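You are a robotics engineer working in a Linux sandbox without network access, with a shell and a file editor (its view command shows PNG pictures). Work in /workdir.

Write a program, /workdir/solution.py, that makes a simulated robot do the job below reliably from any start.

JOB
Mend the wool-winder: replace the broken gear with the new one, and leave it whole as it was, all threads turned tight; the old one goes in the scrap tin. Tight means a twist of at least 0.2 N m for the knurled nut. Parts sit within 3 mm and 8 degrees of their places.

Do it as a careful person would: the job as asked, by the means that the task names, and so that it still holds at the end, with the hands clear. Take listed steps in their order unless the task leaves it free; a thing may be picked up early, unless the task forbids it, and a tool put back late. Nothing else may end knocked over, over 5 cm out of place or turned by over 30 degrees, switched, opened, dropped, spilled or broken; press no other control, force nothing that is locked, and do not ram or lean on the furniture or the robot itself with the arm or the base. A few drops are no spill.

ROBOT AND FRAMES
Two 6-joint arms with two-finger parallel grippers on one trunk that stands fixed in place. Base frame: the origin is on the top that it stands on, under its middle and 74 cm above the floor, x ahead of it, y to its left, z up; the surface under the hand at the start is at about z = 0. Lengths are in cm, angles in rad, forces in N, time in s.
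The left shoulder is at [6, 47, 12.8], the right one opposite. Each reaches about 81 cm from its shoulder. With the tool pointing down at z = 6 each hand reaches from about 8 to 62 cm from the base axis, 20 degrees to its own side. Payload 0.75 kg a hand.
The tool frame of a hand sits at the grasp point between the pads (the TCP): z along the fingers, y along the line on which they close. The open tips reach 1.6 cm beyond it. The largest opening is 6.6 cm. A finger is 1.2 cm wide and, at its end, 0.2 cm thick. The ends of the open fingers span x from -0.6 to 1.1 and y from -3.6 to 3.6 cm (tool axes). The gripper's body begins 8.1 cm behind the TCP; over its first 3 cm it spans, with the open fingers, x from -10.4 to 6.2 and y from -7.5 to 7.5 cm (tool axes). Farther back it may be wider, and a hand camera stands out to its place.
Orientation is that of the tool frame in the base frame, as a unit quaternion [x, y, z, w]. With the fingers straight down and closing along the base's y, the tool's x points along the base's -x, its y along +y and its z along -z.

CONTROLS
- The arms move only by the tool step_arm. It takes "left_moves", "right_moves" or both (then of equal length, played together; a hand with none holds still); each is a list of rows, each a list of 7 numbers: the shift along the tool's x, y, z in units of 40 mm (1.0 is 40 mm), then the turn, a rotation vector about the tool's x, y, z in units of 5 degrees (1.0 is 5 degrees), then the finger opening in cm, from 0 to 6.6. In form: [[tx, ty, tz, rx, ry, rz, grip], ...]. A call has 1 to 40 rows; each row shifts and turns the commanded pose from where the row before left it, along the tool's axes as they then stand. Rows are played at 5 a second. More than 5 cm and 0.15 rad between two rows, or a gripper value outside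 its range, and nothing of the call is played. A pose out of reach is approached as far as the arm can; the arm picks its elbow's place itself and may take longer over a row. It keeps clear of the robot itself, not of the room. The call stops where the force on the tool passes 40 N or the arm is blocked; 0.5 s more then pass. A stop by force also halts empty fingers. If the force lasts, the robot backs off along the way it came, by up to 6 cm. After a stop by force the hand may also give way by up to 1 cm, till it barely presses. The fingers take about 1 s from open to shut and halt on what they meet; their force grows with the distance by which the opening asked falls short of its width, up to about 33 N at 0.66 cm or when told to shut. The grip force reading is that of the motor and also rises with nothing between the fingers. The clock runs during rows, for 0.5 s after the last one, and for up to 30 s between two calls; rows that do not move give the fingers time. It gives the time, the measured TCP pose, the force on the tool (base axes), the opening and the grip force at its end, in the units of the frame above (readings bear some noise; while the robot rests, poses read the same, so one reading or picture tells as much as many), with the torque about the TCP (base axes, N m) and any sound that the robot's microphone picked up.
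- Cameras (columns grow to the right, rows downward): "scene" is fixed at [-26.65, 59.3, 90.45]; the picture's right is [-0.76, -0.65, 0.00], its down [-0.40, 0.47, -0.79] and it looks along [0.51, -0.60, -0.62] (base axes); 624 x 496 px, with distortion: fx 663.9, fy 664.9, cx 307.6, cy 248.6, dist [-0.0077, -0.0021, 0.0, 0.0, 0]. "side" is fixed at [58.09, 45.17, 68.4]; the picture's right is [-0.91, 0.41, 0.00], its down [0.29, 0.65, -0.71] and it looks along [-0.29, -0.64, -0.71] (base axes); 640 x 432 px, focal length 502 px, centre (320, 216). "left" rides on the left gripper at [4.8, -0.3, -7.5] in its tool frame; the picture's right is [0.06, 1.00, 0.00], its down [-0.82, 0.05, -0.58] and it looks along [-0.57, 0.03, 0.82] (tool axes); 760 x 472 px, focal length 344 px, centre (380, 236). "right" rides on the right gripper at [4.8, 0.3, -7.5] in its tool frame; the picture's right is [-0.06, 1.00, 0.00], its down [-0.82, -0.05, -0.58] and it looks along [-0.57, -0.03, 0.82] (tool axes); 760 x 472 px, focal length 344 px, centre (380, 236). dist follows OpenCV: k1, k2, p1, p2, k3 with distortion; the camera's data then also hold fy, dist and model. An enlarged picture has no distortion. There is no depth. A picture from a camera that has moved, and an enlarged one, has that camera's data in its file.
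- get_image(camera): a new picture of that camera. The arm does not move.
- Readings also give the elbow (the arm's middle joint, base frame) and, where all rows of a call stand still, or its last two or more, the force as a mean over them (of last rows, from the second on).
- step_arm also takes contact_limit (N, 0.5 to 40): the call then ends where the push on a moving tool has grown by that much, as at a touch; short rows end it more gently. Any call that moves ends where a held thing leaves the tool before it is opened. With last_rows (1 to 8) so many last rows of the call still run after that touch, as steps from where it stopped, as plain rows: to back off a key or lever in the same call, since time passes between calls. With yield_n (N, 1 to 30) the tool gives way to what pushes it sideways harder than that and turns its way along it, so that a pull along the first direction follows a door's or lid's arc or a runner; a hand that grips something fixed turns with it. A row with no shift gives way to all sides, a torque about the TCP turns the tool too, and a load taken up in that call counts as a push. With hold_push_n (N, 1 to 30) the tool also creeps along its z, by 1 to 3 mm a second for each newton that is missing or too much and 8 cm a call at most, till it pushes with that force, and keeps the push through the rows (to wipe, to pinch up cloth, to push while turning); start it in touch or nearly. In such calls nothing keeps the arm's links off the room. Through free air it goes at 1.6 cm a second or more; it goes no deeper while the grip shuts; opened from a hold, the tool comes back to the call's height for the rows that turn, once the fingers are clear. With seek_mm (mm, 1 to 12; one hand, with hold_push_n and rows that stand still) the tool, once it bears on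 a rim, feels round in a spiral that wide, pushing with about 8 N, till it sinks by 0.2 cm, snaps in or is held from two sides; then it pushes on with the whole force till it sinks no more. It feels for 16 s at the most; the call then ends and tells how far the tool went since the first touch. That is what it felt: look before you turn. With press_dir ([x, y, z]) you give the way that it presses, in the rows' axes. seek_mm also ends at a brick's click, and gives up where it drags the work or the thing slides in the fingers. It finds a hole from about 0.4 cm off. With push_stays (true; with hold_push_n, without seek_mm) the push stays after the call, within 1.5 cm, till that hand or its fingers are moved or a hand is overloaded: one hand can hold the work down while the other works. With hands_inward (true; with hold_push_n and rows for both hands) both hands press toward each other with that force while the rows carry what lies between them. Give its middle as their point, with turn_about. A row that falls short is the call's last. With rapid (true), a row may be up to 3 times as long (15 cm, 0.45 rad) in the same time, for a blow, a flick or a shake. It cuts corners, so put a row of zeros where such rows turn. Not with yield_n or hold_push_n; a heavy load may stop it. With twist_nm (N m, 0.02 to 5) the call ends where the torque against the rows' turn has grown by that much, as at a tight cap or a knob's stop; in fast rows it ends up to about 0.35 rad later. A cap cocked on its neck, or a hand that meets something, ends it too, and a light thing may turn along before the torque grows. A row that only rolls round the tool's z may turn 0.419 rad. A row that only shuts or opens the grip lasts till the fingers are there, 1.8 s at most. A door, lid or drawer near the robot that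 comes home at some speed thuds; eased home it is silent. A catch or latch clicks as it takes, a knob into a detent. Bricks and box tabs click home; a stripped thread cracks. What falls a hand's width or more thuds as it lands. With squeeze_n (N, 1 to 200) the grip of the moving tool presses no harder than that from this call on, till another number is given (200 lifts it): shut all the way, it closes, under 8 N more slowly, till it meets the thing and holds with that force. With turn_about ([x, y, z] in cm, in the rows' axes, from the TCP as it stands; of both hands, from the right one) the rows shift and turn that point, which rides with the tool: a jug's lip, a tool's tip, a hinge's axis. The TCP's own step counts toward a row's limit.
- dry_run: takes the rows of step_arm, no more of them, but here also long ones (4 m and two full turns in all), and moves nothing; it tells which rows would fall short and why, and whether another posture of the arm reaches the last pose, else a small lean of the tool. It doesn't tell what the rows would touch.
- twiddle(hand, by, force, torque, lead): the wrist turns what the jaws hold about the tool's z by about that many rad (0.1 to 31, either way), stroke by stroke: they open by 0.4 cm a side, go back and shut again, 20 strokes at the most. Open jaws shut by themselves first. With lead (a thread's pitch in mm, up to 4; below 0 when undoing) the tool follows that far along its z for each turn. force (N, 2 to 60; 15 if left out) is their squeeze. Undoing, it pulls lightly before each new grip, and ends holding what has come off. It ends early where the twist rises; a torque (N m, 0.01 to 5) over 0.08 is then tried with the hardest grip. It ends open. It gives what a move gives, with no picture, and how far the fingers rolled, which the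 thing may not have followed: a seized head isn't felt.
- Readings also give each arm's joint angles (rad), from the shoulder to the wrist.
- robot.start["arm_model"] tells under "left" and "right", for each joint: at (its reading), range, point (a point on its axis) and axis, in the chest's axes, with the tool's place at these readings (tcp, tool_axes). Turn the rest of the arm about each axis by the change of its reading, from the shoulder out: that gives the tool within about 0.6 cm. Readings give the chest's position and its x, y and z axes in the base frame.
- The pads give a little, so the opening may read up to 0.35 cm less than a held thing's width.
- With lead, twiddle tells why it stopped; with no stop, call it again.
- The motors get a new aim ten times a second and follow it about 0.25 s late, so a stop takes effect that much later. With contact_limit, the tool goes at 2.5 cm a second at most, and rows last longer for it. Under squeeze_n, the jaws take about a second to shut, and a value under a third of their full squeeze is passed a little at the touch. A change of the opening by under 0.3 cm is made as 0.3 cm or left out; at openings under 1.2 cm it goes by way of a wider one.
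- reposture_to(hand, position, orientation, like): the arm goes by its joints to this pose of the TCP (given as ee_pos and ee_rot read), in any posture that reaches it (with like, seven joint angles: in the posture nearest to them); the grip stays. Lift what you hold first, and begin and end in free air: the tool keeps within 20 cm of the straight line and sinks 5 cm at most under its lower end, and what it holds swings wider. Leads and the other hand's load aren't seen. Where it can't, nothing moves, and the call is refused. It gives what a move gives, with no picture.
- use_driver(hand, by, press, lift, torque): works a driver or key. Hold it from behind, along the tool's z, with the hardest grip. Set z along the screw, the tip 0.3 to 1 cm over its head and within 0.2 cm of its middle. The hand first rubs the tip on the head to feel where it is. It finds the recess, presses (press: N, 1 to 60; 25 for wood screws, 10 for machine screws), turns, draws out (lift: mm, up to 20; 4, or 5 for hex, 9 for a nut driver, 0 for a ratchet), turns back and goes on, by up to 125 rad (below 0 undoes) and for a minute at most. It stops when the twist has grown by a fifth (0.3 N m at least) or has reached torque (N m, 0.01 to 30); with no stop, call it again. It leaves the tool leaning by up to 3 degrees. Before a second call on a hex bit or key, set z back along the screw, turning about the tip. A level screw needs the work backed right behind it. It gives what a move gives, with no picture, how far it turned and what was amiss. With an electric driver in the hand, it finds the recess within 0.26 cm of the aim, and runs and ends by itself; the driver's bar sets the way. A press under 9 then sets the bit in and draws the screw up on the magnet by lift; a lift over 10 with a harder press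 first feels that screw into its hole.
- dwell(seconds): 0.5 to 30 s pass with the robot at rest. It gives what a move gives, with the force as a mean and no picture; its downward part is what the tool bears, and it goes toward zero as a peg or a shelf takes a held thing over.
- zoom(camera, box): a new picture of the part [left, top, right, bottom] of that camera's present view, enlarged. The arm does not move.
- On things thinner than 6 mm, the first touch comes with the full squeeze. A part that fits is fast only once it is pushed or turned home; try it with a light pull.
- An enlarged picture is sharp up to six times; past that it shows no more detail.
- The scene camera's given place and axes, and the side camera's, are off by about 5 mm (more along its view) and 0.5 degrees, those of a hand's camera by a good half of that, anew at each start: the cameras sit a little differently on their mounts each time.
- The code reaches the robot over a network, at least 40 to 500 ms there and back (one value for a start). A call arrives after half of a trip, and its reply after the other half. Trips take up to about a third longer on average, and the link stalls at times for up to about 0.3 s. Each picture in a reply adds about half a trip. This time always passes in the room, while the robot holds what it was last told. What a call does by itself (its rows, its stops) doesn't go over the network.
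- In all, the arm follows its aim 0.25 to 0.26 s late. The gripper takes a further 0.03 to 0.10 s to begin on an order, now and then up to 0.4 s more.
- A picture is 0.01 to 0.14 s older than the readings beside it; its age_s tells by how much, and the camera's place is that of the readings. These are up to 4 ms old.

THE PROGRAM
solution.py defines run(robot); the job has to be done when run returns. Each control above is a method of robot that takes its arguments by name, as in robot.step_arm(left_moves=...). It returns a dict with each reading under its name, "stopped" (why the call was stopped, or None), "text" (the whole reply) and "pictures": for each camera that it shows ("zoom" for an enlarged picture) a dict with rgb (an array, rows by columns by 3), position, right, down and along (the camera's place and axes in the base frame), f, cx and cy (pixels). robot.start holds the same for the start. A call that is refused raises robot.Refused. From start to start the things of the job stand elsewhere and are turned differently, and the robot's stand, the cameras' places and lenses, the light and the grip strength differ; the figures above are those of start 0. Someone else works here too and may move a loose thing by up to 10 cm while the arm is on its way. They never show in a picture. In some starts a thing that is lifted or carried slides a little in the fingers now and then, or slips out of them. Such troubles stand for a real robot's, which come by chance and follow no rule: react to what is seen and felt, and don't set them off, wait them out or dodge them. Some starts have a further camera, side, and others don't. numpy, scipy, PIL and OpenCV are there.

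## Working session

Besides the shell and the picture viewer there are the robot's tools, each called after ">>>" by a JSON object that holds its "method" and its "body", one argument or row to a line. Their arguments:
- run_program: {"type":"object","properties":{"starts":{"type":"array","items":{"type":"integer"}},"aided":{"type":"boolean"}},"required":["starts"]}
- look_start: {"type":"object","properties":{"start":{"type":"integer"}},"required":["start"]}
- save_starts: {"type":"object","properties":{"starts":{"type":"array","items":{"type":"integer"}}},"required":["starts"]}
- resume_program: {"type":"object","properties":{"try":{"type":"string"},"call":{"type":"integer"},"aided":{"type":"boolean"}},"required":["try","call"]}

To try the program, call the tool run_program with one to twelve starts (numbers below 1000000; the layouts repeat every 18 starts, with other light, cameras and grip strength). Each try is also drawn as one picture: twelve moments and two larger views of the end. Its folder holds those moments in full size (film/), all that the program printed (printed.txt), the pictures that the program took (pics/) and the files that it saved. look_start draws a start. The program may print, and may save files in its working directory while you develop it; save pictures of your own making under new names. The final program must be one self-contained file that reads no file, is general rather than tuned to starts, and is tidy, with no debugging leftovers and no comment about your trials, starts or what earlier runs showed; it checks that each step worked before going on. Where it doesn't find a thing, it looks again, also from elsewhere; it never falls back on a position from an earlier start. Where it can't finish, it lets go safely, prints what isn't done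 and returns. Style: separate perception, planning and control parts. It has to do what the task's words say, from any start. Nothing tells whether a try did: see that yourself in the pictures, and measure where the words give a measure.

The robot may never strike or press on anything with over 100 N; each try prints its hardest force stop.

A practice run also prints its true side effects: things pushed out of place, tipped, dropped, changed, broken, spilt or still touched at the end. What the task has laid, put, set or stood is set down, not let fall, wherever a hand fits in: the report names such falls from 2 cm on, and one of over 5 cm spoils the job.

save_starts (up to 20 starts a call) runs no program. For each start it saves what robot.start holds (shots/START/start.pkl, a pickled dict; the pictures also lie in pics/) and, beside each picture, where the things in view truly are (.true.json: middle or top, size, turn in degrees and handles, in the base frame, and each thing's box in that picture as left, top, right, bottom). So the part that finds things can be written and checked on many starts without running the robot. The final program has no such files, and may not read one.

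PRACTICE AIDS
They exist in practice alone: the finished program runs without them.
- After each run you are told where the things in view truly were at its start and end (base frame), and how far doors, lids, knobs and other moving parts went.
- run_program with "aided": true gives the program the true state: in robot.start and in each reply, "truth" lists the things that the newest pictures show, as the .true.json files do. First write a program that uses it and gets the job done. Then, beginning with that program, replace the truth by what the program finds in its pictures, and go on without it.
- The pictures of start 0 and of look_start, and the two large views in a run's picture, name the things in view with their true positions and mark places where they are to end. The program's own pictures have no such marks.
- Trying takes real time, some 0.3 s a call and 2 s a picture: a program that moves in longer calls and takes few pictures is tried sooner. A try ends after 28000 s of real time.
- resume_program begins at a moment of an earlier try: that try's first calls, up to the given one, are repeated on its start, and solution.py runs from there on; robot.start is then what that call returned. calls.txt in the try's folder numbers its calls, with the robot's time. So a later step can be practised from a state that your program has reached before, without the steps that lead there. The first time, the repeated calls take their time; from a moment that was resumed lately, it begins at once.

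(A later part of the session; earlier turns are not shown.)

View /workdir/v/m_scene0.png

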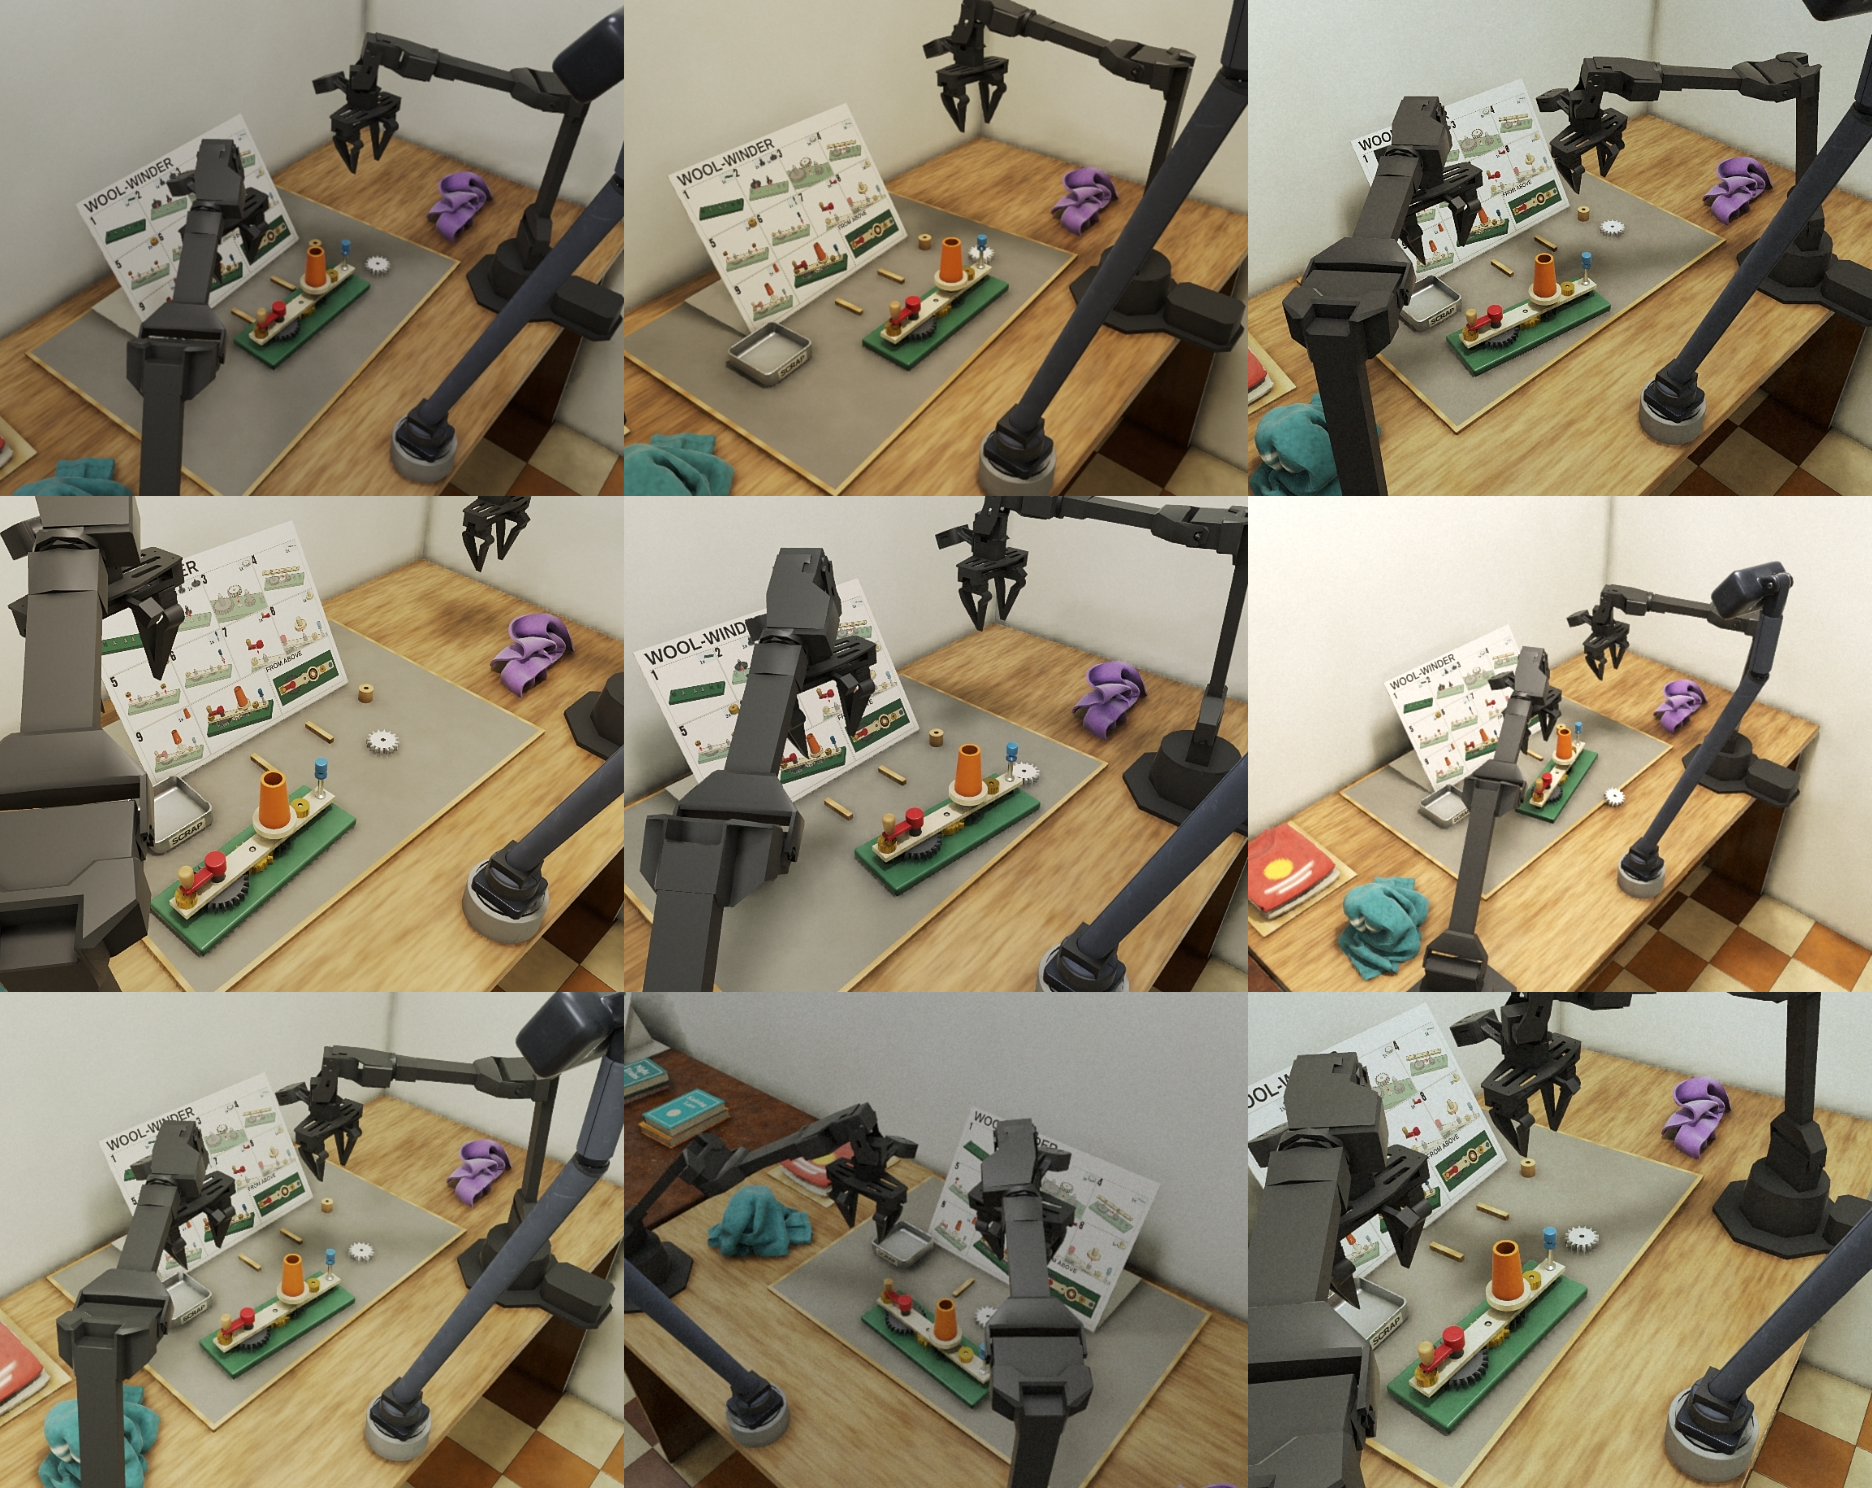

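View /workdir/v/m_scene1.png

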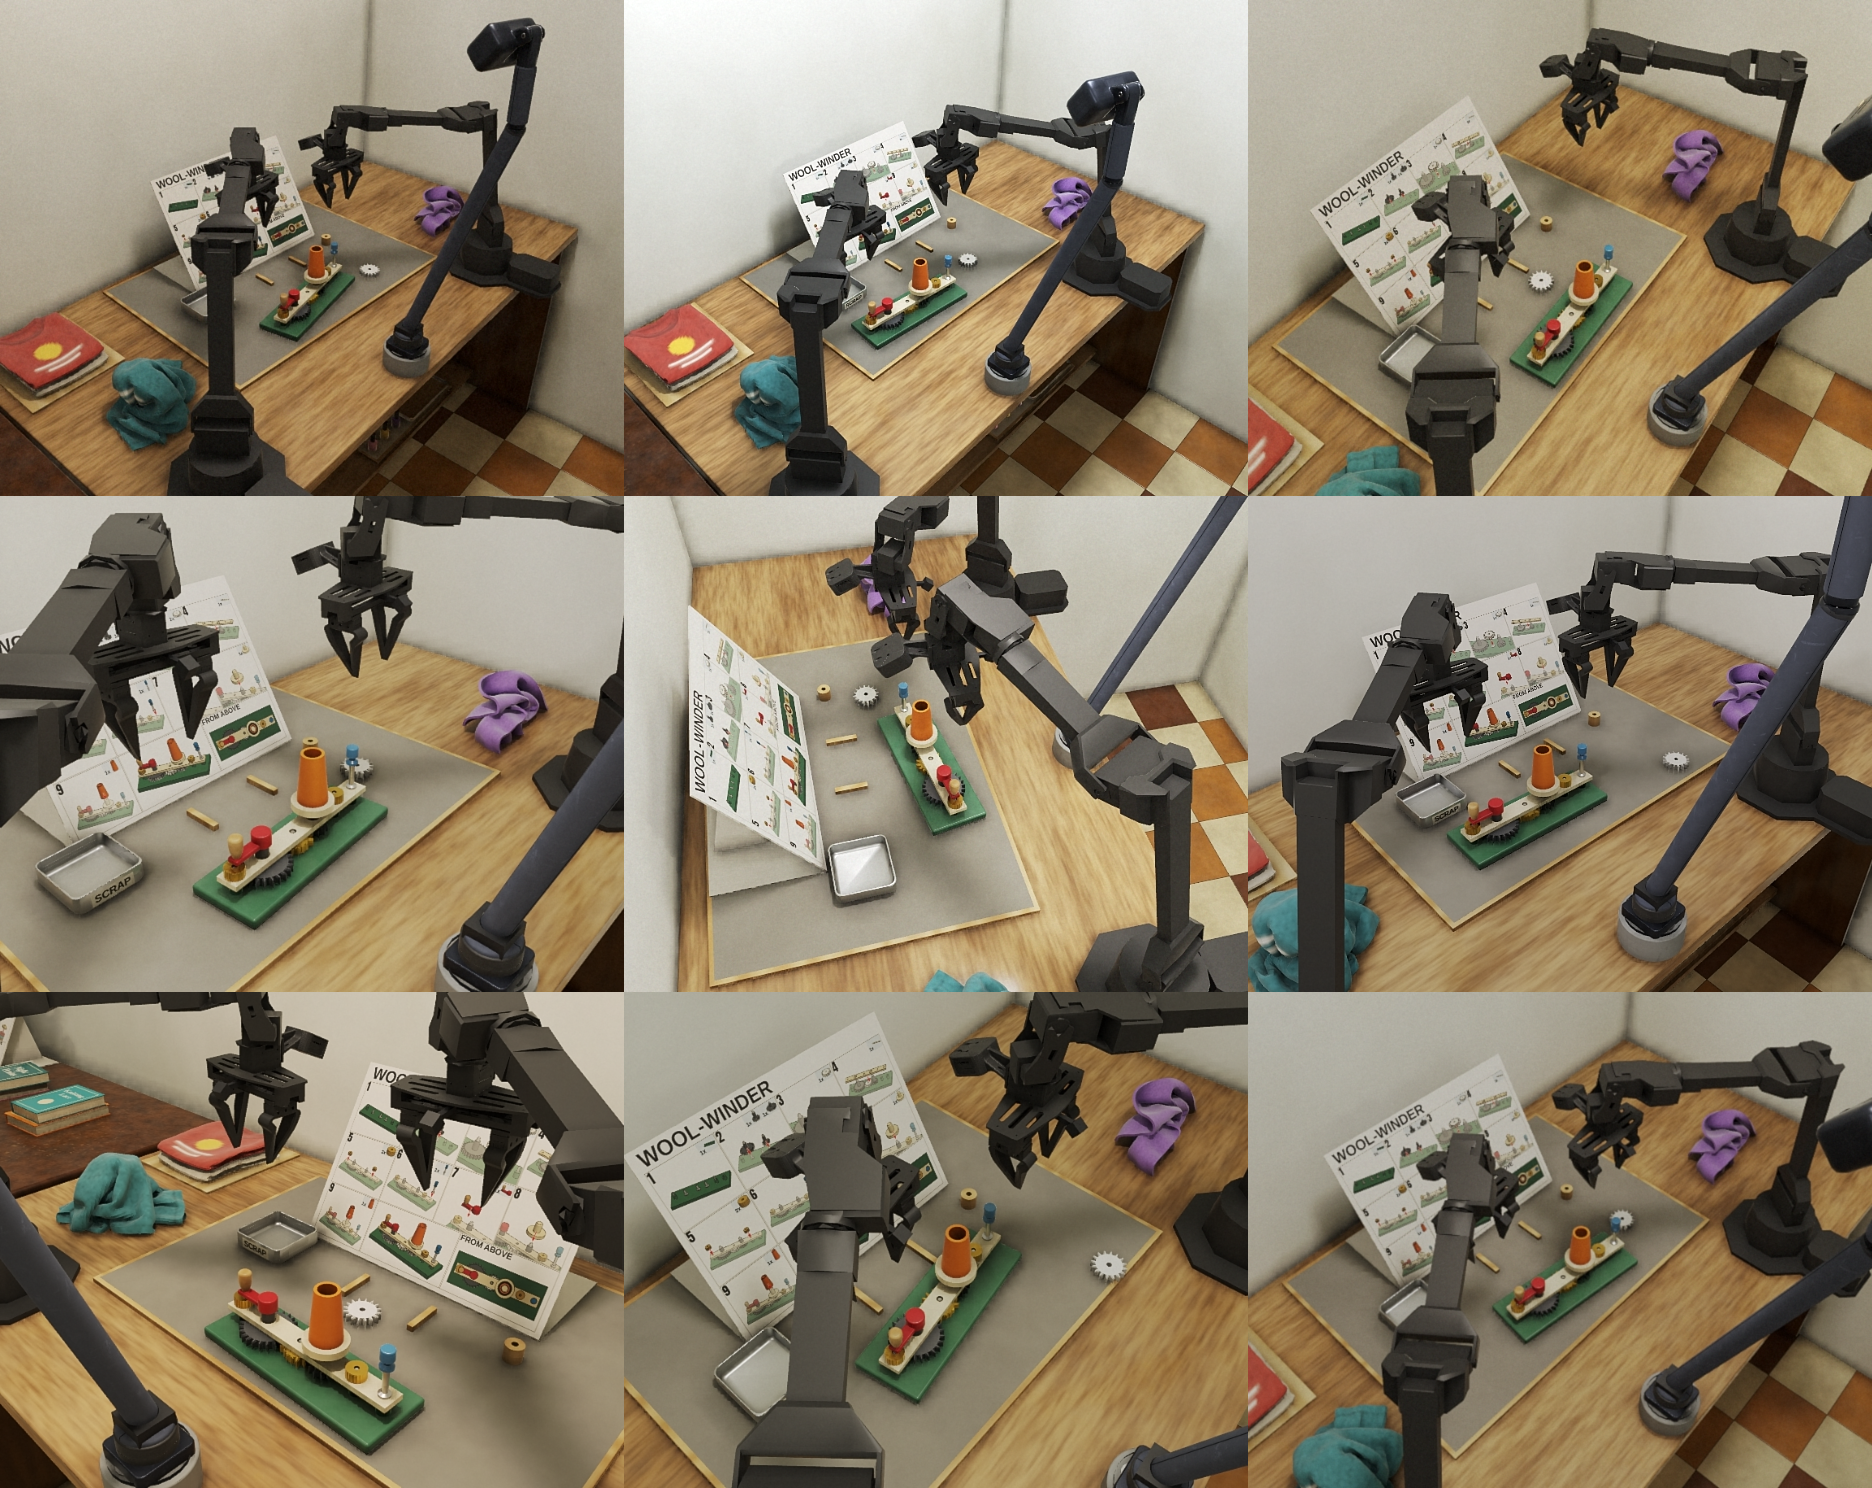

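```bash
cd /workdir; cat > solution.py <<'E'
import numpy as np
from PIL import Image
def run(robot):
    r=robot.zoom(camera='scene',box=[30,90,300,340])
    r=robot.zoom(camera='scene',box=[40,150,160,270])
    r=robot.zoom(camera='scene',box=[130,100,250,220])
    r=robot.zoom(camera='scene',box=[70,220,190,340])
    r=robot.zoom(camera='scene',box=[170,170,290,290])
    r=robot.zoom(camera='scene',box=[230,220,400,380])
    print(r['text'])
    print({k:(v.shape if k=='rgb' else v) for k,v in r['pictures']['zoom'].items()})
    print([a for a in dir(robot) if not a.startswith('__')])
E
```

```text
(no output)
```

>>> {"method": "run_program", "body": {
  "starts": [1],
  "aided": true
}}

```text
start 1: the program ran to its end; ended at 2 s after 6 calls; force stops 0; side effects: none; picture: runs/002_start1/film.png
truly, at the start (base frame, cm): winder base middle [29.1, -19.7, 3.5], turned -89.0 degrees; large gear middle [29.0, -12.6, 5.3], turned -89.0 degrees; small gear middle [29.1, -22.9, 5.3], turned -89.0 degrees; new gear middle [35.0, -40.2, 1.5], turned 16.0 degrees; bridge plate middle [29.1, -19.8, 4.6], turned -89.0 degrees; yarn guide middle [29.2, -32.0, 7.3], turned -89.0 degrees; winding cone middle [29.1, -22.9, 11.2], turned -89.0 degrees; knurled nut middle [28.9, -7.7, 5.6], turned -89.0 degrees; knurled nut middle [29.2, -27.8, 5.6], turned -89.0 degrees; push-on crank middle [29.0, -10.6, 8.5], turned -89.0 degrees; push-on turntable middle [29.1, -22.9, 8.7], turned -89.0 degrees; broken gear middle [29.2, -18.6, 3.3], turned -78.0 degrees; scrap tin top [42.9, 6.5, 1.3], turned -86.0 degrees; small t-shirt middle [31.1, 33.9, 3.2], its own corners (two of the hem, then the upper outer ends) [[23.2, 33.5, 0.1], [30.4, 34.3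, 0.1], [36.0, 24.1, 0.1], [25.6, 41.6, 0.1]], the middle of its top edge [39.5, 31.7, 0.5], 20% lying open; folded t-shirt middle [59.9, 40.5, 3.7], turned -89.0 degrees; folded t-shirt middle [59.8, 39.6, 1.6], turned -91.0 degrees
truly, at the end (base frame, cm): winder base middle [29.1, -19.7, 3.5], turned -89.0 degrees; large gear middle [29.0, -12.6, 5.3], turned -89.0 degrees; small gear middle [29.1, -22.9, 5.3], turned -89.0 degrees; new gear middle [35.0, -40.2, 1.5], turned 16.0 degrees; bridge plate middle [29.1, -19.8, 4.6], turned -89.0 degrees; yarn guide middle [29.2, -32.0, 7.3], turned -89.0 degrees; winding cone middle [29.1, -22.9, 11.2], turned -89.0 degrees; knurled nut middle [28.9, -7.7, 5.6], turned -89.0 degrees; knurled nut middle [29.2, -27.8, 5.6], turned -89.0 degrees; push-on crank middle [29.0, -10.6, 8.5], turned -89.0 degrees; push-on turntable middle [29.1, -22.9, 8.7], turned -89.0 degrees; broken gear middle [29.2, -18.6, 3.3], turned -78.0 degrees; scrap tin top [42.9, 6.5, 1.3], turned -86.0 degrees; small t-shirt middle [31.1, 33.9, 3.2], its own corners (two of the hem, then the upper outer ends) [[23.2, 33.5, 0.1], [30.4, 34.3, 0.1], [36.0, 24.1, 0.1], [25.6, 41.6, 0.1]], the middle of its top edge [39.5, 31.7, 0.5], 20% lying open; folded t-shirt middle [59.9, 40.5, 3.7], turned -89.0 degrees; folded t-shirt middle [59.8, 39.6, 1.6], turned -91.0 degrees
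3.11 times; it has an f, cx and cy of its own
{'position': array([-29.97,  53.78,  72.5 ]), 'right': array([-0.7682, -0.6402,  0.    ]), 'down': array([-0.3369,  0.4042, -0.8504]), 'along': array([ 0.5444, -0.6533, -0.5262]), 'f': 2063.4, 'cx': 288.9, 'cy': 88.6, 'age_s': 0.085, 'rgb': (497, 624, 3)}
['Refused', '_answer', '_n', 'start']
```

```bash
cd /workdir; ls -R runs/002_start1; cat runs/002_start1/calls.txt; cat runs/002_start1/printed.txt | head -30; python3 -c "
from PIL import Image
import glob
fs=sorted(glob.glob('runs/002_start1/pics/*zoom*.png'))
print([ (f,Image.open(f).size) for f in fs])
M=Image.new('RGB',(624*3,624*2))
for i,f in enumerate(fs): M.paste(Image.open(f),((i%3)*624,(i//3)*624))
M.save('v/a.png')"
```

```text
runs/002_start1:
calls.txt
film
film.png
pics
printed.txt
solution.py

runs/002_start1/film:
00_0s.png
01_0s.png
02_0s.png
03_0s.png
04_0s.png
05_0s.png
06_2s.png
07_2s.png
08_2s.png
09_2s.png
10_2s.png
11_2s.png

runs/002_start1/pics:
000_left.json
000_left.png
000_right.json
000_right.png
000_scene.json
000_scene.png
000_side.json
000_side.png
001_zoom.json
001_zoom.png
002_zoom.json
002_zoom.png
003_zoom.json
003_zoom.png
004_zoom.json
004_zoom.png
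005_zoom.json
005_zoom.png
006_zoom.json
006_zoom.png
1 0.2 s zoom
2 0.5 s zoom
3 0.8 s zoom
4 1.1 s zoom
5 1.4 s zoom
6 1.7 s zoom
3.11 times; it has an f, cx and cy of its own
{'position': array([-29.97,  53.78,  72.5 ]), 'right': array([-0.7682, -0.6402,  0.    ]), 'down': array([-0.3369,  0.4042, -0.8504]), 'along': array([ 0.5444, -0.6533, -0.5262]), 'f': 2063.4, 'cx': 288.9, 'cy': 88.6, 'age_s': 0.085, 'rgb': (497, 624, 3)}
['Refused', '_answer', '_n', 'start']
[('runs/002_start1/pics/001_zoom.png', (624, 497)), ('runs/002_start1/pics/002_zoom.png', (624, 497)), ('runs/002_start1/pics/003_zoom.png', (624, 497)), ('runs/002_start1/pics/004_zoom.png', (624, 497)), ('runs/002_start1/pics/005_zoom.png', (624, 497)), ('runs/002_start1/pics/006_zoom.png', (624, 497))]
```

View /workdir/v/a.png

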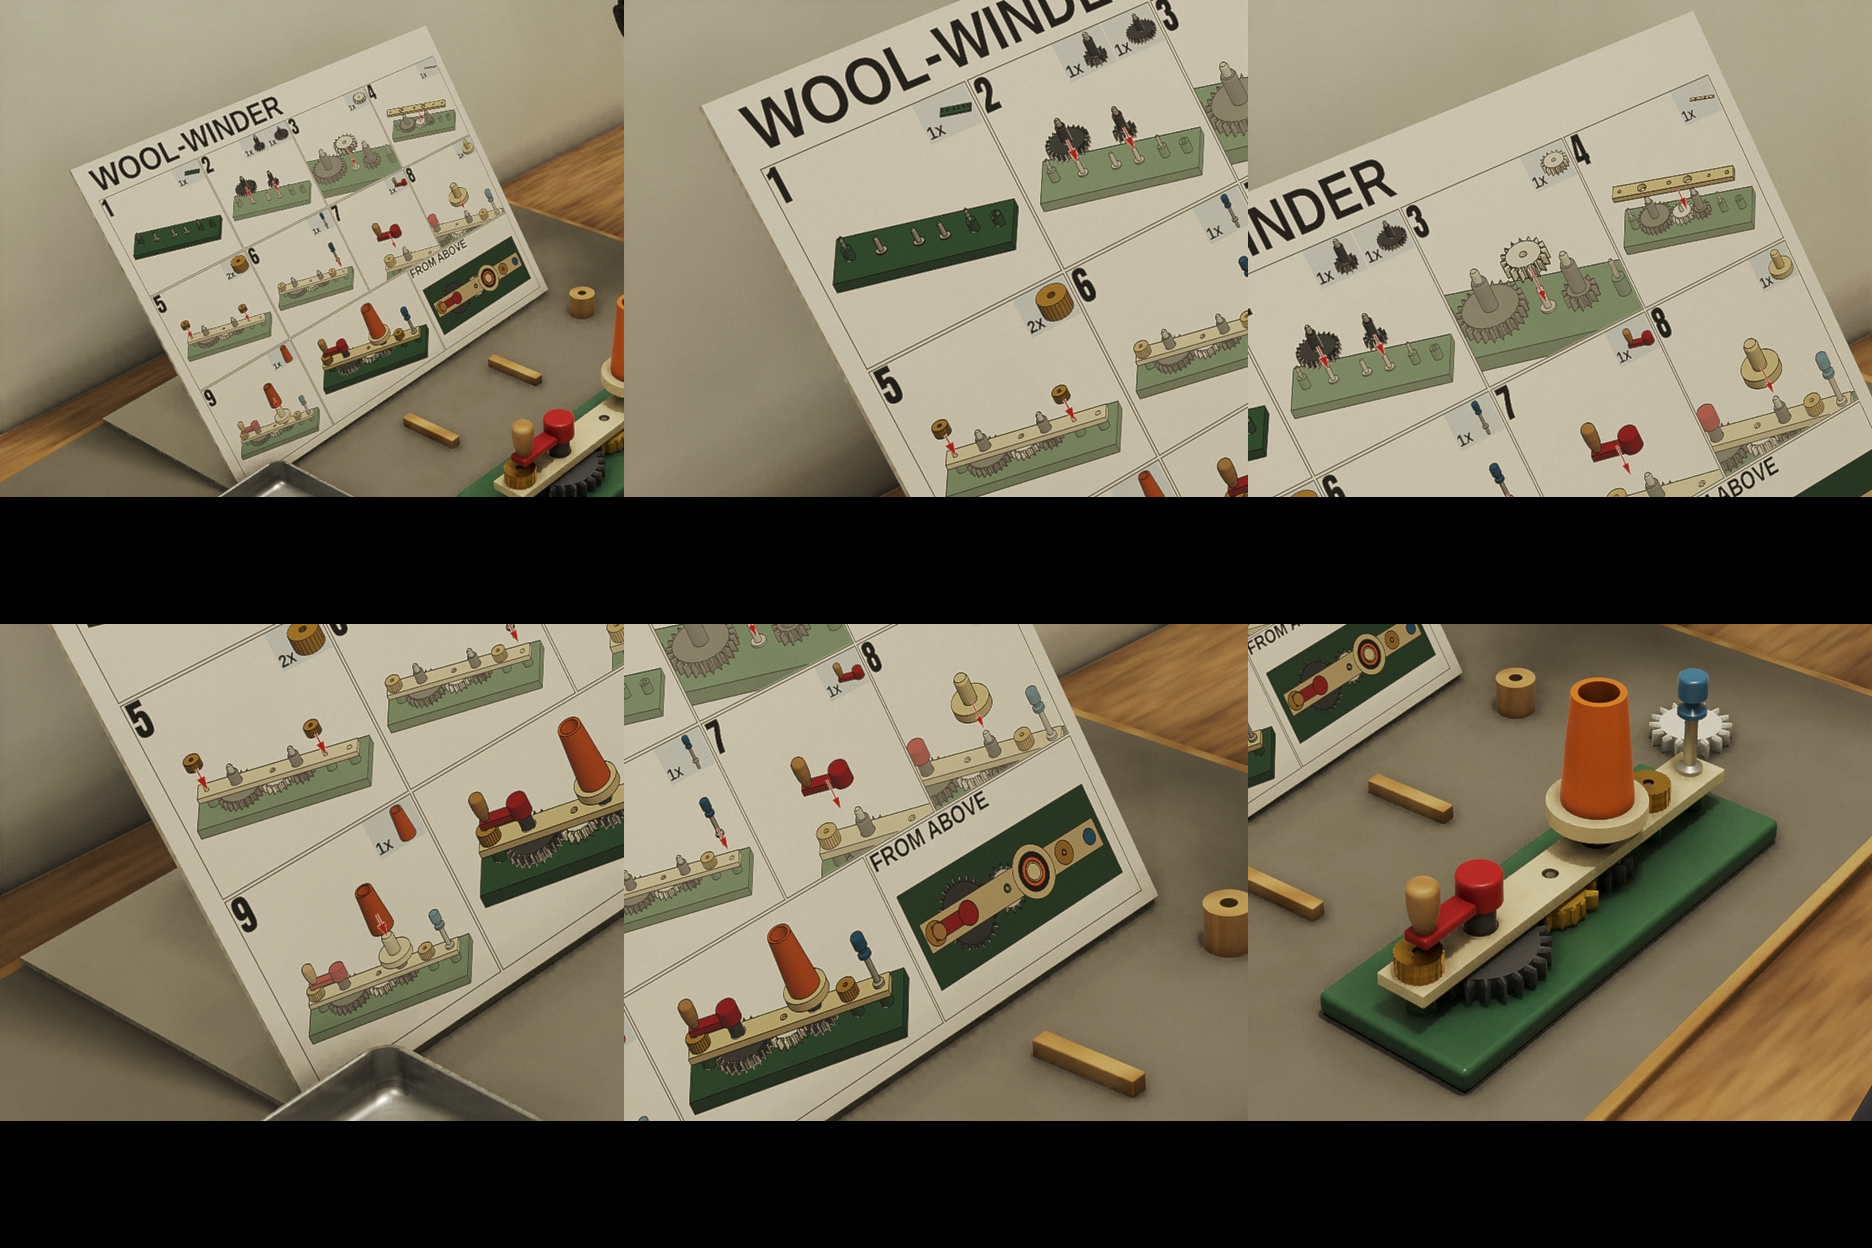

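```bash
cd /workdir
cat > solution.py <<'E'
import numpy as np, pickle, time
from scipy.spatial.transform import Rotation as Rot
DOWN=np.diag([-1.,1,-1])
class Arm:
    def __init__(s,robot,side):
        s.robot=robot; s.side=side; s.r=robot.start
        s.p,s.R=s.read(); s.grip=6.6
    def read(s): return np.array(s.r[s.side+'_ee_pos']),Rot.from_quat(s.r[s.side+'_ee_rot']).as_matrix()
    def go(s,p,R=None,step=2.5,still=0,**kw):
        R=s.R if R is None else R; p=np.array(p,float)
        rv=Rot.from_matrix(s.R.T@R).as_rotvec()
        n=max(1,int(np.ceil(max(np.linalg.norm(p-s.p)/step,np.linalg.norm(rv)/0.12))))
        rows=[];Rc=s.R
        for i in range(n):
            rows.append([*(Rc.T@(p-s.p)/n/4),*(np.degrees(rv)/n/5),s.grip]); Rc=Rc@Rot.from_rotvec(rv/n).as_matrix()
        rows+=[[0]*6+[s.grip]]*still
        t=time.time()
        s.r=s.robot.step_arm(**{s.side+'_moves':[[float(x) for x in r] for r in rows]},**kw)
        s.p,s.R=p,R
        q,Q=s.read()
        print('cmd',p.round(2),'err',(q-p).round(2),np.degrees(Rot.from_matrix(Q@R.T).as_rotvec()).round(2),'F',s.r[s.side+'_contact_force'],s.r['stopped'],list(s.r['pictures']),s.r['time'],round(time.time()-t,1))
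def run(robot):
    T={t['name']:t for t in robot.start['truth']}
    print(T.keys())
    a=Arm(robot,'right')
    c=np.array(T['winder base']['centre'])
    a.go([c[0]+4,c[1],22],DOWN)
    print(a.r['text'])
    for i in range(2): a.go(a.p)
    for d in [(0.1,0,0)]*6+[(-0.1,0,0)]*8+[(0,0.1,0)]*6+[(0,-0.1,0)]*8+[(0,0,0.1)]*8+[(0,0,-0.1)]*10:
        a.go(a.p+d)
    r=robot.get_image(camera='right'); print(r['text'])
    a.go([c[0]+0,c[1],20],DOWN)
    r=robot.get_image(camera='right')
    a.go([c[0]+0,c[1]+7,14],DOWN)
    r=robot.get_image(camera='right')
E
```

```text
(no output)
```

>>> {"method": "run_program", "body": {
  "starts": [1],
  "aided": true
}}

```text
start 1: the program ran to its end; ended at 51 s after 54 calls; force stops 0; side effects: none; picture: runs/003_start1/film.png
truly, at the start (base frame, cm): winder base middle [29.1, -19.7, 3.5], turned -89.0 degrees; large gear middle [29.0, -12.6, 5.3], turned -89.0 degrees; small gear middle [29.1, -22.9, 5.3], turned -89.0 degrees; new gear middle [35.0, -40.2, 1.5], turned 16.0 degrees; bridge plate middle [29.1, -19.8, 4.6], turned -89.0 degrees; yarn guide middle [29.2, -32.0, 7.3], turned -89.0 degrees; winding cone middle [29.1, -22.9, 11.2], turned -89.0 degrees; knurled nut middle [28.9, -7.7, 5.6], turned -89.0 degrees; knurled nut middle [29.2, -27.8, 5.6], turned -89.0 degrees; push-on crank middle [29.0, -10.6, 8.5], turned -89.0 degrees; push-on turntable middle [29.1, -22.9, 8.7], turned -89.0 degrees; broken gear middle [29.2, -18.6, 3.3], turned -78.0 degrees; scrap tin top [42.9, 6.5, 1.3], turned -86.0 degrees; small t-shirt middle [31.1, 33.9, 3.2], its own corners (two of the hem, then the upper outer ends) [[23.2, 33.5, 0.1], [30.4, 34.3, 0.1], [36.0, 24.1, 0.1], [25.6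, 41.6, 0.1]], the middle of its top edge [39.5, 31.7, 0.5], 20% lying open; folded t-shirt middle [59.9, 40.5, 3.7], turned -89.0 degrees; folded t-shirt middle [59.8, 39.6, 1.6], turned -91.0 degrees
truly, at the end (base frame, cm): winder base middle [29.1, -19.7, 3.5], turned -89.0 degrees; large gear middle [29.0, -12.6, 5.3], turned -89.0 degrees; small gear middle [29.1, -22.9, 5.3], turned -89.0 degrees; new gear middle [35.0, -40.2, 1.5], turned 16.0 degrees; bridge plate middle [29.1, -19.8, 4.6], turned -89.0 degrees; yarn guide middle [29.2, -32.0, 7.3], turned -89.0 degrees; winding cone middle [29.1, -22.9, 11.2], turned -89.0 degrees; knurled nut middle [28.9, -7.7, 5.6], turned -89.0 degrees; knurled nut middle [29.2, -27.8, 5.6], turned -89.0 degrees; push-on crank middle [29.0, -10.6, 8.5], turned -89.0 degrees; push-on turntable middle [29.1, -22.9, 8.7], turned -89.0 degrees; broken gear middle [29.2, -18.6, 3.3], turned -78.0 degrees; scrap tin top [42.9, 6.5, 1.3], turned -86.0 degrees; winder board middle [43.8, -16.0, 1.7], turned -86.0 degrees; scrap tin middle [42.9, 6.5, 2.3], turned -86.0 degrees; small t-shirt middle [31.1, 33.9, 3.2], its own corners (two of the hem, then the upper outer ends) [[23.2, 33.5, 0.1], [30.4, 34.3, 0.1], [36.0, 24.1, 0.1], [25.6, 41.6, 0.1]], the middle of its top edge [39.5, 31.7, 0.5], 20% lying open
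 [ 32.9 -19.6  22. ] err [-0.04  0.27 -0.19] [-0.46  0.11  0.  ] F [4.6, 4.8, 3.8] None [] 27.9 0.6
cmd [ 32.9 -19.7  22. ] err [-0.03  0.29 -0.26] [-0.57  0.23  0.  ] F [5.7, 7.5, 4.8] None [] 28.9 0.8
cmd [ 32.9 -19.8  22. ] err [-0.01  0.3  -0.35] [-0.69  0.34  0.  ] F [6.5, 7.3, 4.6] None [] 29.8 0.6
cmd [ 32.9 -19.9  22. ] err [ 0.05  0.27 -0.46] [-0.92  0.34  0.  ] F [7.0, 8.7, 5.5] None [] 30.7 0.6
cmd [ 32.9 -19.9  22.1] err [ 0.06  0.26 -0.58] [-0.92  0.34  0.  ] F [2.6, 2.9, -0.4] None [] 31.6 0.6
cmd [ 32.9 -19.9  22.2] err [ 0.05  0.26 -0.68] [-0.92  0.34  0.  ] F [0.6, 1.9, -2.4] None [] 32.5 0.6
cmd [ 32.9 -19.9  22.3] err [ 0.01  0.22 -0.78] [-1.03  0.46  0.  ] F [-0.7, -0.1, -4.8] None [] 33.5 0.6
cmd [ 32.9 -19.9  22.4] err [-0.02  0.19 -0.89] [-1.15  0.57  0.  ] F [-1.1, -1.7, -5.1] None [] 34.4 0.7
cmd [ 32.9 -19.9  22.5] err [-0.06  0.16 -0.95] [-1.26  0.69  0.  ] F [-3.2, -2.4, -7.0] None [] 35.3 0.6
cmd [ 32.9 -19.9  22.6] err [-0.07  0.14 -1.05] [-1.26  0.8   0.  ] F [-1.6, -2.2, -7.3] None [] 36.2 0.6
cmd [ 32.9 -19.9  22.7] err [-0.09  0.11 -1.07] [-1.26  0.8   0.  ] F [-2.2, -1.9, -7.5] None [] 37.2 0.6
cmd [ 32.9 -19.9  22.8] err [-0.07  0.13 -0.96] [-1.26  0.69  0.  ] F [-3.4, -2.6, -7.0] None [] 38.2 0.6
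cmd [ 32.9 -19.9  22.7] err [-0.06  0.14 -0.82] [-1.26  0.69  0.  ] F [-0.1, 1.7, -3.8] None [] 39.1 0.6
cmd [ 32.9 -19.9  22.6] err [-0.06  0.14 -0.72] [-1.26  0.69  0.  ] F [1.5, 2.9, 0.0] None [] 40.0 0.8
cmd [ 32.9 -19.9  22.5] err [-0.03  0.17 -0.62] [-1.15  0.57  0.  ] F [3.4, 4.2, 1.9] None [] 41.0 0.6
cmd [ 32.9 -19.9  22.4] err [-0.03  0.18 -0.52] [-1.15  0.57  0.  ] F [4.2, 5.6, 2.0] None [] 41.9 0.6
cmd [ 32.9 -19.9  22.3] err [ 0.07  0.26 -0.47] [-0.92  0.34  0.  ] F [6.9, 7.5, 5.3] None [] 42.8 0.6
cmd [ 32.9 -19.9  22.2] err [ 0.08  0.27 -0.38] [-0.8   0.34  0.  ] F [7.0, 7.9, 3.9] None [] 43.7 0.6
cmd [ 32.9 -19.9  22.1] err [ 0.05  0.24 -0.4 ] [-0.92  0.46  0.  ] F [8.3, 7.9, 5.0] None [] 44.6 0.6
cmd [ 32.9 -19.9  22. ] err [ 0.03  0.22 -0.41] [-0.92  0.46  0.  ] F [7.8, 6.9, 5.4] None [] 45.5 0.9
cmd [ 32.9 -19.9  21.9] err [ 0.06  0.25 -0.33] [-0.8   0.46  0.  ] F [6.2, 8.2, 4.6] None [] 46.4 0.7
cmd [ 32.9 -19.9  21.8] err [ 0.05  0.26 -0.4 ] [-0.92  0.46  0.  ] F [6.9, 8.2, 4.9] None [] 47.6 0.8
taken
cmd [ 29.1 -19.7  20. ] err [ 0.35  0.11 -0.56] [-1.15  0.46 -0.11] F [7.9, 8.0, 5.0] None [] 49.0 0.9
cmd [ 29.1 -12.7  14. ] err [-0.14 -0.58 -0.09] [-0.8   0.   -0.11] F [-5.7, -9.0, -3.4] None [] 50.9 1.2
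```

```bash
cd /workdir; head -62 runs/003_start1/printed.txt | cut -c1-150; ls runs/003_start1/pics; python3 -c "
from PIL import Image
import glob
fs=sorted(glob.glob('runs/003_start1/pics/*right.png'))
M=Image.new('RGB',(760*2,472*2))
for i,f in enumerate(fs[:4]): M.paste(Image.open(f),((i%2)*760,(i//2)*472))
M.save('v/a.png')"
```

```text
dict_keys(['winder base', 'large gear', 'small gear', 'new gear', 'bridge plate', 'yarn guide', 'winding cone', 'knurled nut', 'push-on crank', 'push-
cmd [ 33.1 -19.7  22. ] err [-0.25 -0.37 -0.07] [-0.69  0.34  0.  ] F [-7.1, -7.6, -4.8] None [] 2.8 2.3
time: 2.8
left_ee_pos: [39.67, 47.06, 28.5]
left_ee_rot: [-0.001, 1.0, -0.001, -0.005]
left_contact_force: [-3.2, -0.7, -2.8]
left_ft_torque: [-0.01, -0.24, 0.0]
left_finger_gap: 6.59
left_grasp_force: 0.0
left_joint angles: [-0.003, -0.052, 0.0, 1.442, 0.002, 1.763, -0.002]
left_elbow: [10.4, 47.02, 43.11]
right_ee_pos: [32.85, -20.07, 21.93]
right_ee_rot: [0.0, 1.0, -0.006, -0.003]
right_contact_force: [-7.1, -7.6, -4.8]
right_ft_torque: [-0.18, 0.25, 0.02]
right_finger_gap: 6.59
right_grasp_force: 0.1
right_joint angles: [0.789, 0.079, 0.0, 1.503, -0.003, 1.573, 0.789]
right_elbow: [11.81, -41.1, 42.19]
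right joints allow a turn about the tool's z of: [2.269, -3.84]
chest position: [0.01, -0.01, 12.8]
chest axes: [[1.0, 0.0, 0.0], [0.0, 1.0, 0.0], [0.0, 0.0, 1.0]]
cmd [ 33.1 -19.7  22. ] err [-0.19 -0.3  -0.06] [-0.57  0.11 -0.11] F [-6.3, -7.1, -3.0] None [] 3.7 0.7
cmd [ 33.1 -19.7  22. ] err [-0.19 -0.29 -0.06] [-0.57  0.11 -0.11] F [-5.9, -7.2, -2.6] None [] 4.6 0.7
cmd [ 33.2 -19.7  22. ] err [-0.25 -0.26 -0.04] [-0.46  0.11 -0.11] F [-6.8, -7.7, -4.5] None [] 5.5 0.7
cmd [ 33.3 -19.7  22. ] err [-0.25 -0.17 -0.13] [-0.57  0.11 -0.11] F [-8.1, -8.1, -4.6] None [] 6.4 0.9
cmd [ 33.4 -19.7  22. ] err [-0.32 -0.14 -0.12] [-0.46  0.11 -0.11] F [-7.5, -7.9, -4.4] None [] 7.3 0.7
cmd [ 33.5 -19.7  22. ] err [-0.33 -0.02 -0.1 ] [-0.46  0.    0.  ] F [-8.9, -7.6, -5.7] None [] 8.3 0.7
cmd [ 33.6 -19.7  22. ] err [-0.34 -0.08 -0.08] [-0.34  0.    0.  ] F [-7.8, -7.6, -5.4] None [] 9.2 0.7
cmd [ 33.7 -19.7  22. ] err [-0.33 -0.05 -0.06] [-0.34  0.    0.  ] F [-8.4, -7.2, -5.3] None [] 10.1 0.7
cmd [ 33.6 -19.7  22. ] err [-0.23 -0.04 -0.06] [-0.34  0.    0.  ] F [-8.0, -7.6, -5.6] None [] 11.1 0.7
cmd [ 33.5 -19.7  22. ] err [-0.13 -0.04 -0.06] [-0.34  0.    0.  ] F [-4.8, -7.1, -4.1] None [] 12.0 1.0
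cmd [ 33.4 -19.7  22. ] err [-0.04 -0.03 -0.06] [-0.34  0.   -0.11] F [-2.1, -3.0, -1.6] None [] 12.9 0.7
cmd [ 33.3 -19.7  22. ] err [ 0.04 -0.02 -0.06] [-0.34  0.   -0.11] F [1.8, -0.7, 0.3] None [] 13.9 0.7
cmd [ 33.2 -19.7  22. ] err [ 0.08  0.05 -0.09] [-0.34  0.   -0.11] F [0.2, -0.2, 0.6] None [] 14.8 0.7
cmd [ 33.1 -19.7  22. ] err [ 0.16  0.07 -0.09] [-0.34  0.   -0.11] F [3.5, 3.5, 2.1] None [] 15.7 0.6
cmd [ 33.  -19.7  22. ] err [ 0.21  0.05 -0.15] [-0.46  0.   -0.11] F [5.7, 5.4, 4.5] None [] 16.6 0.6
cmd [ 32.9 -19.7  22. ] err [ 0.17  0.12 -0.24] [-0.57  0.11 -0.11] F [5.3, 5.6, 5.3] None [] 17.6 0.8
cmd [ 32.9 -19.6  22. ] err [ 0.15  0.03 -0.24] [-0.57  0.11 -0.11] F [3.5, 2.9, 2.5] None [] 18.5 0.6
cmd [ 32.9 -19.5  22. ] err [ 0.08  0.01 -0.22] [-0.57  0.11 -0.11] F [1.0, 1.8, 1.9] None [] 19.4 0.6
cmd [ 32.9 -19.4  22. ] err [ 0.03 -0.02 -0.24] [-0.57  0.11 -0.11] F [-1.5, -1.8, -0.6] None [] 20.4 0.6
cmd [ 32.9 -19.3  22. ] err [ 0.02 -0.11 -0.24] [-0.57  0.11 -0.11] F [-1.1, -1.9, -1.8] None [] 21.4 0.7
cmd [ 32.9 -19.2  22. ] err [-0.06 -0.13 -0.24] [-0.57  0.11  0.  ] F [-6.2, -7.3, -5.5] None [] 22.4 0.6
cmd [ 32.9 -19.1  22. ] err [-0.1  -0.17 -0.21] [-0.46  0.11  0.  ] F [-6.6, -8.9, -5.7] None [] 23.3 0.8
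cmd [ 32.9 -19.2  22. ] err [-0.1  -0.07 -0.21] [-0.46  0.11  0.  ] F [-5.9, -5.3, -4.5] None [] 24.2 0.6
cmd [ 32.9 -19.3  22. ] err [-0.11  0.03 -0.21] [-0.46  0.11  0.  ] F [-2.2, -2.2, -2.0] None [] 25.1 0.6
cmd [ 32.9 -19.4  22. ] err [-0.11  0.13 -0.21] [-0.46  0.11  0.  ] F [-2.8, -2.3, -1.7] None [] 26.1 0.6
cmd [ 32.9 -19.5  22. ] err [-0.07  0.2  -0.2 ] [-0.46  0.11  0.  ] F [0.7, 2.0, 1.8] None [] 27.0 0.6
cmd [ 32.9 -19.6  22. ] err [-0.04  0.27 -0.19] [-0.46  0.11  0.  ] F [4.6, 4.8, 3.8] None [] 27.9 0.6
cmd [ 32.9 -19.7  22. ] err [-0.03  0.29 -0.26] [-0.57  0.23  0.  ] F [5.7, 7.5, 4.8] None [] 28.9 0.8
cmd [ 32.9 -19.8  22. ] err [-0.01  0.3  -0.35] [-0.69  0.34  0.  ] F [6.5, 7.3, 4.6] None [] 29.8 0.6
cmd [ 32.9 -19.9  22. ] err [ 0.05  0.27 -0.46] [-0.92  0.34  0.  ] F [7.0, 8.7, 5.5] None [] 30.7 0.6
cmd [ 32.9 -19.9  22.1] err [ 0.06  0.26 -0.58] [-0.92  0.34  0.  ] F [2.6, 2.9, -0.4] None [] 31.6 0.6
cmd [ 32.9 -19.9  22.2] err [ 0.05  0.26 -0.68] [-0.92  0.34  0.  ] F [0.6, 1.9, -2.4] None [] 32.5 0.6
cmd [ 32.9 -19.9  22.3] err [ 0.01  0.22 -0.78] [-1.03  0.46  0.  ] F [-0.7, -0.1, -4.8] None [] 33.5 0.6
cmd [ 32.9 -19.9  22.4] err [-0.02  0.19 -0.89] [-1.15  0.57  0.  ] F [-1.1, -1.7, -5.1] None [] 34.4 0.7
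cmd [ 32.9 -19.9  22.5] err [-0.06  0.16 -0.95] [-1.26  0.69  0.  ] F [-3.2, -2.4, -7.0] None [] 35.3 0.6
cmd [ 32.9 -19.9  22.6] err [-0.07  0.14 -1.05] [-1.26  0.8   0.  ] F [-1.6, -2.2, -7.3] None [] 36.2 0.6
cmd [ 32.9 -19.9  22.7] err [-0.09  0.11 -1.07] [-1.26  0.8   0.  ] F [-2.2, -1.9, -7.5] None [] 37.2 0.6
cmd [ 32.9 -19.9  22.8] err [-0.07  0.13 -0.96] [-1.26  0.69  0.  ] F [-3.4, -2.6, -7.0] None [] 38.2 0.6
cmd [ 32.9 -19.9  22.7] err [-0.06  0.14 -0.82] [-1.26  0.69  0.  ] F [-0.1, 1.7, -3.8] None [] 39.1 0.6
cmd [ 32.9 -19.9  22.6] err [-0.06  0.14 -0.72] [-1.26  0.69  0.  ] F [1.5, 2.9, 0.0] None [] 40.0 0.8
000_left.json
000_left.png
000_right.json
000_right.png
000_scene.json
000_scene.png
000_side.json
000_side.png
058_right.json
058_right.png
060_right.json
060_right.png
063_right.json
063_right.png
```

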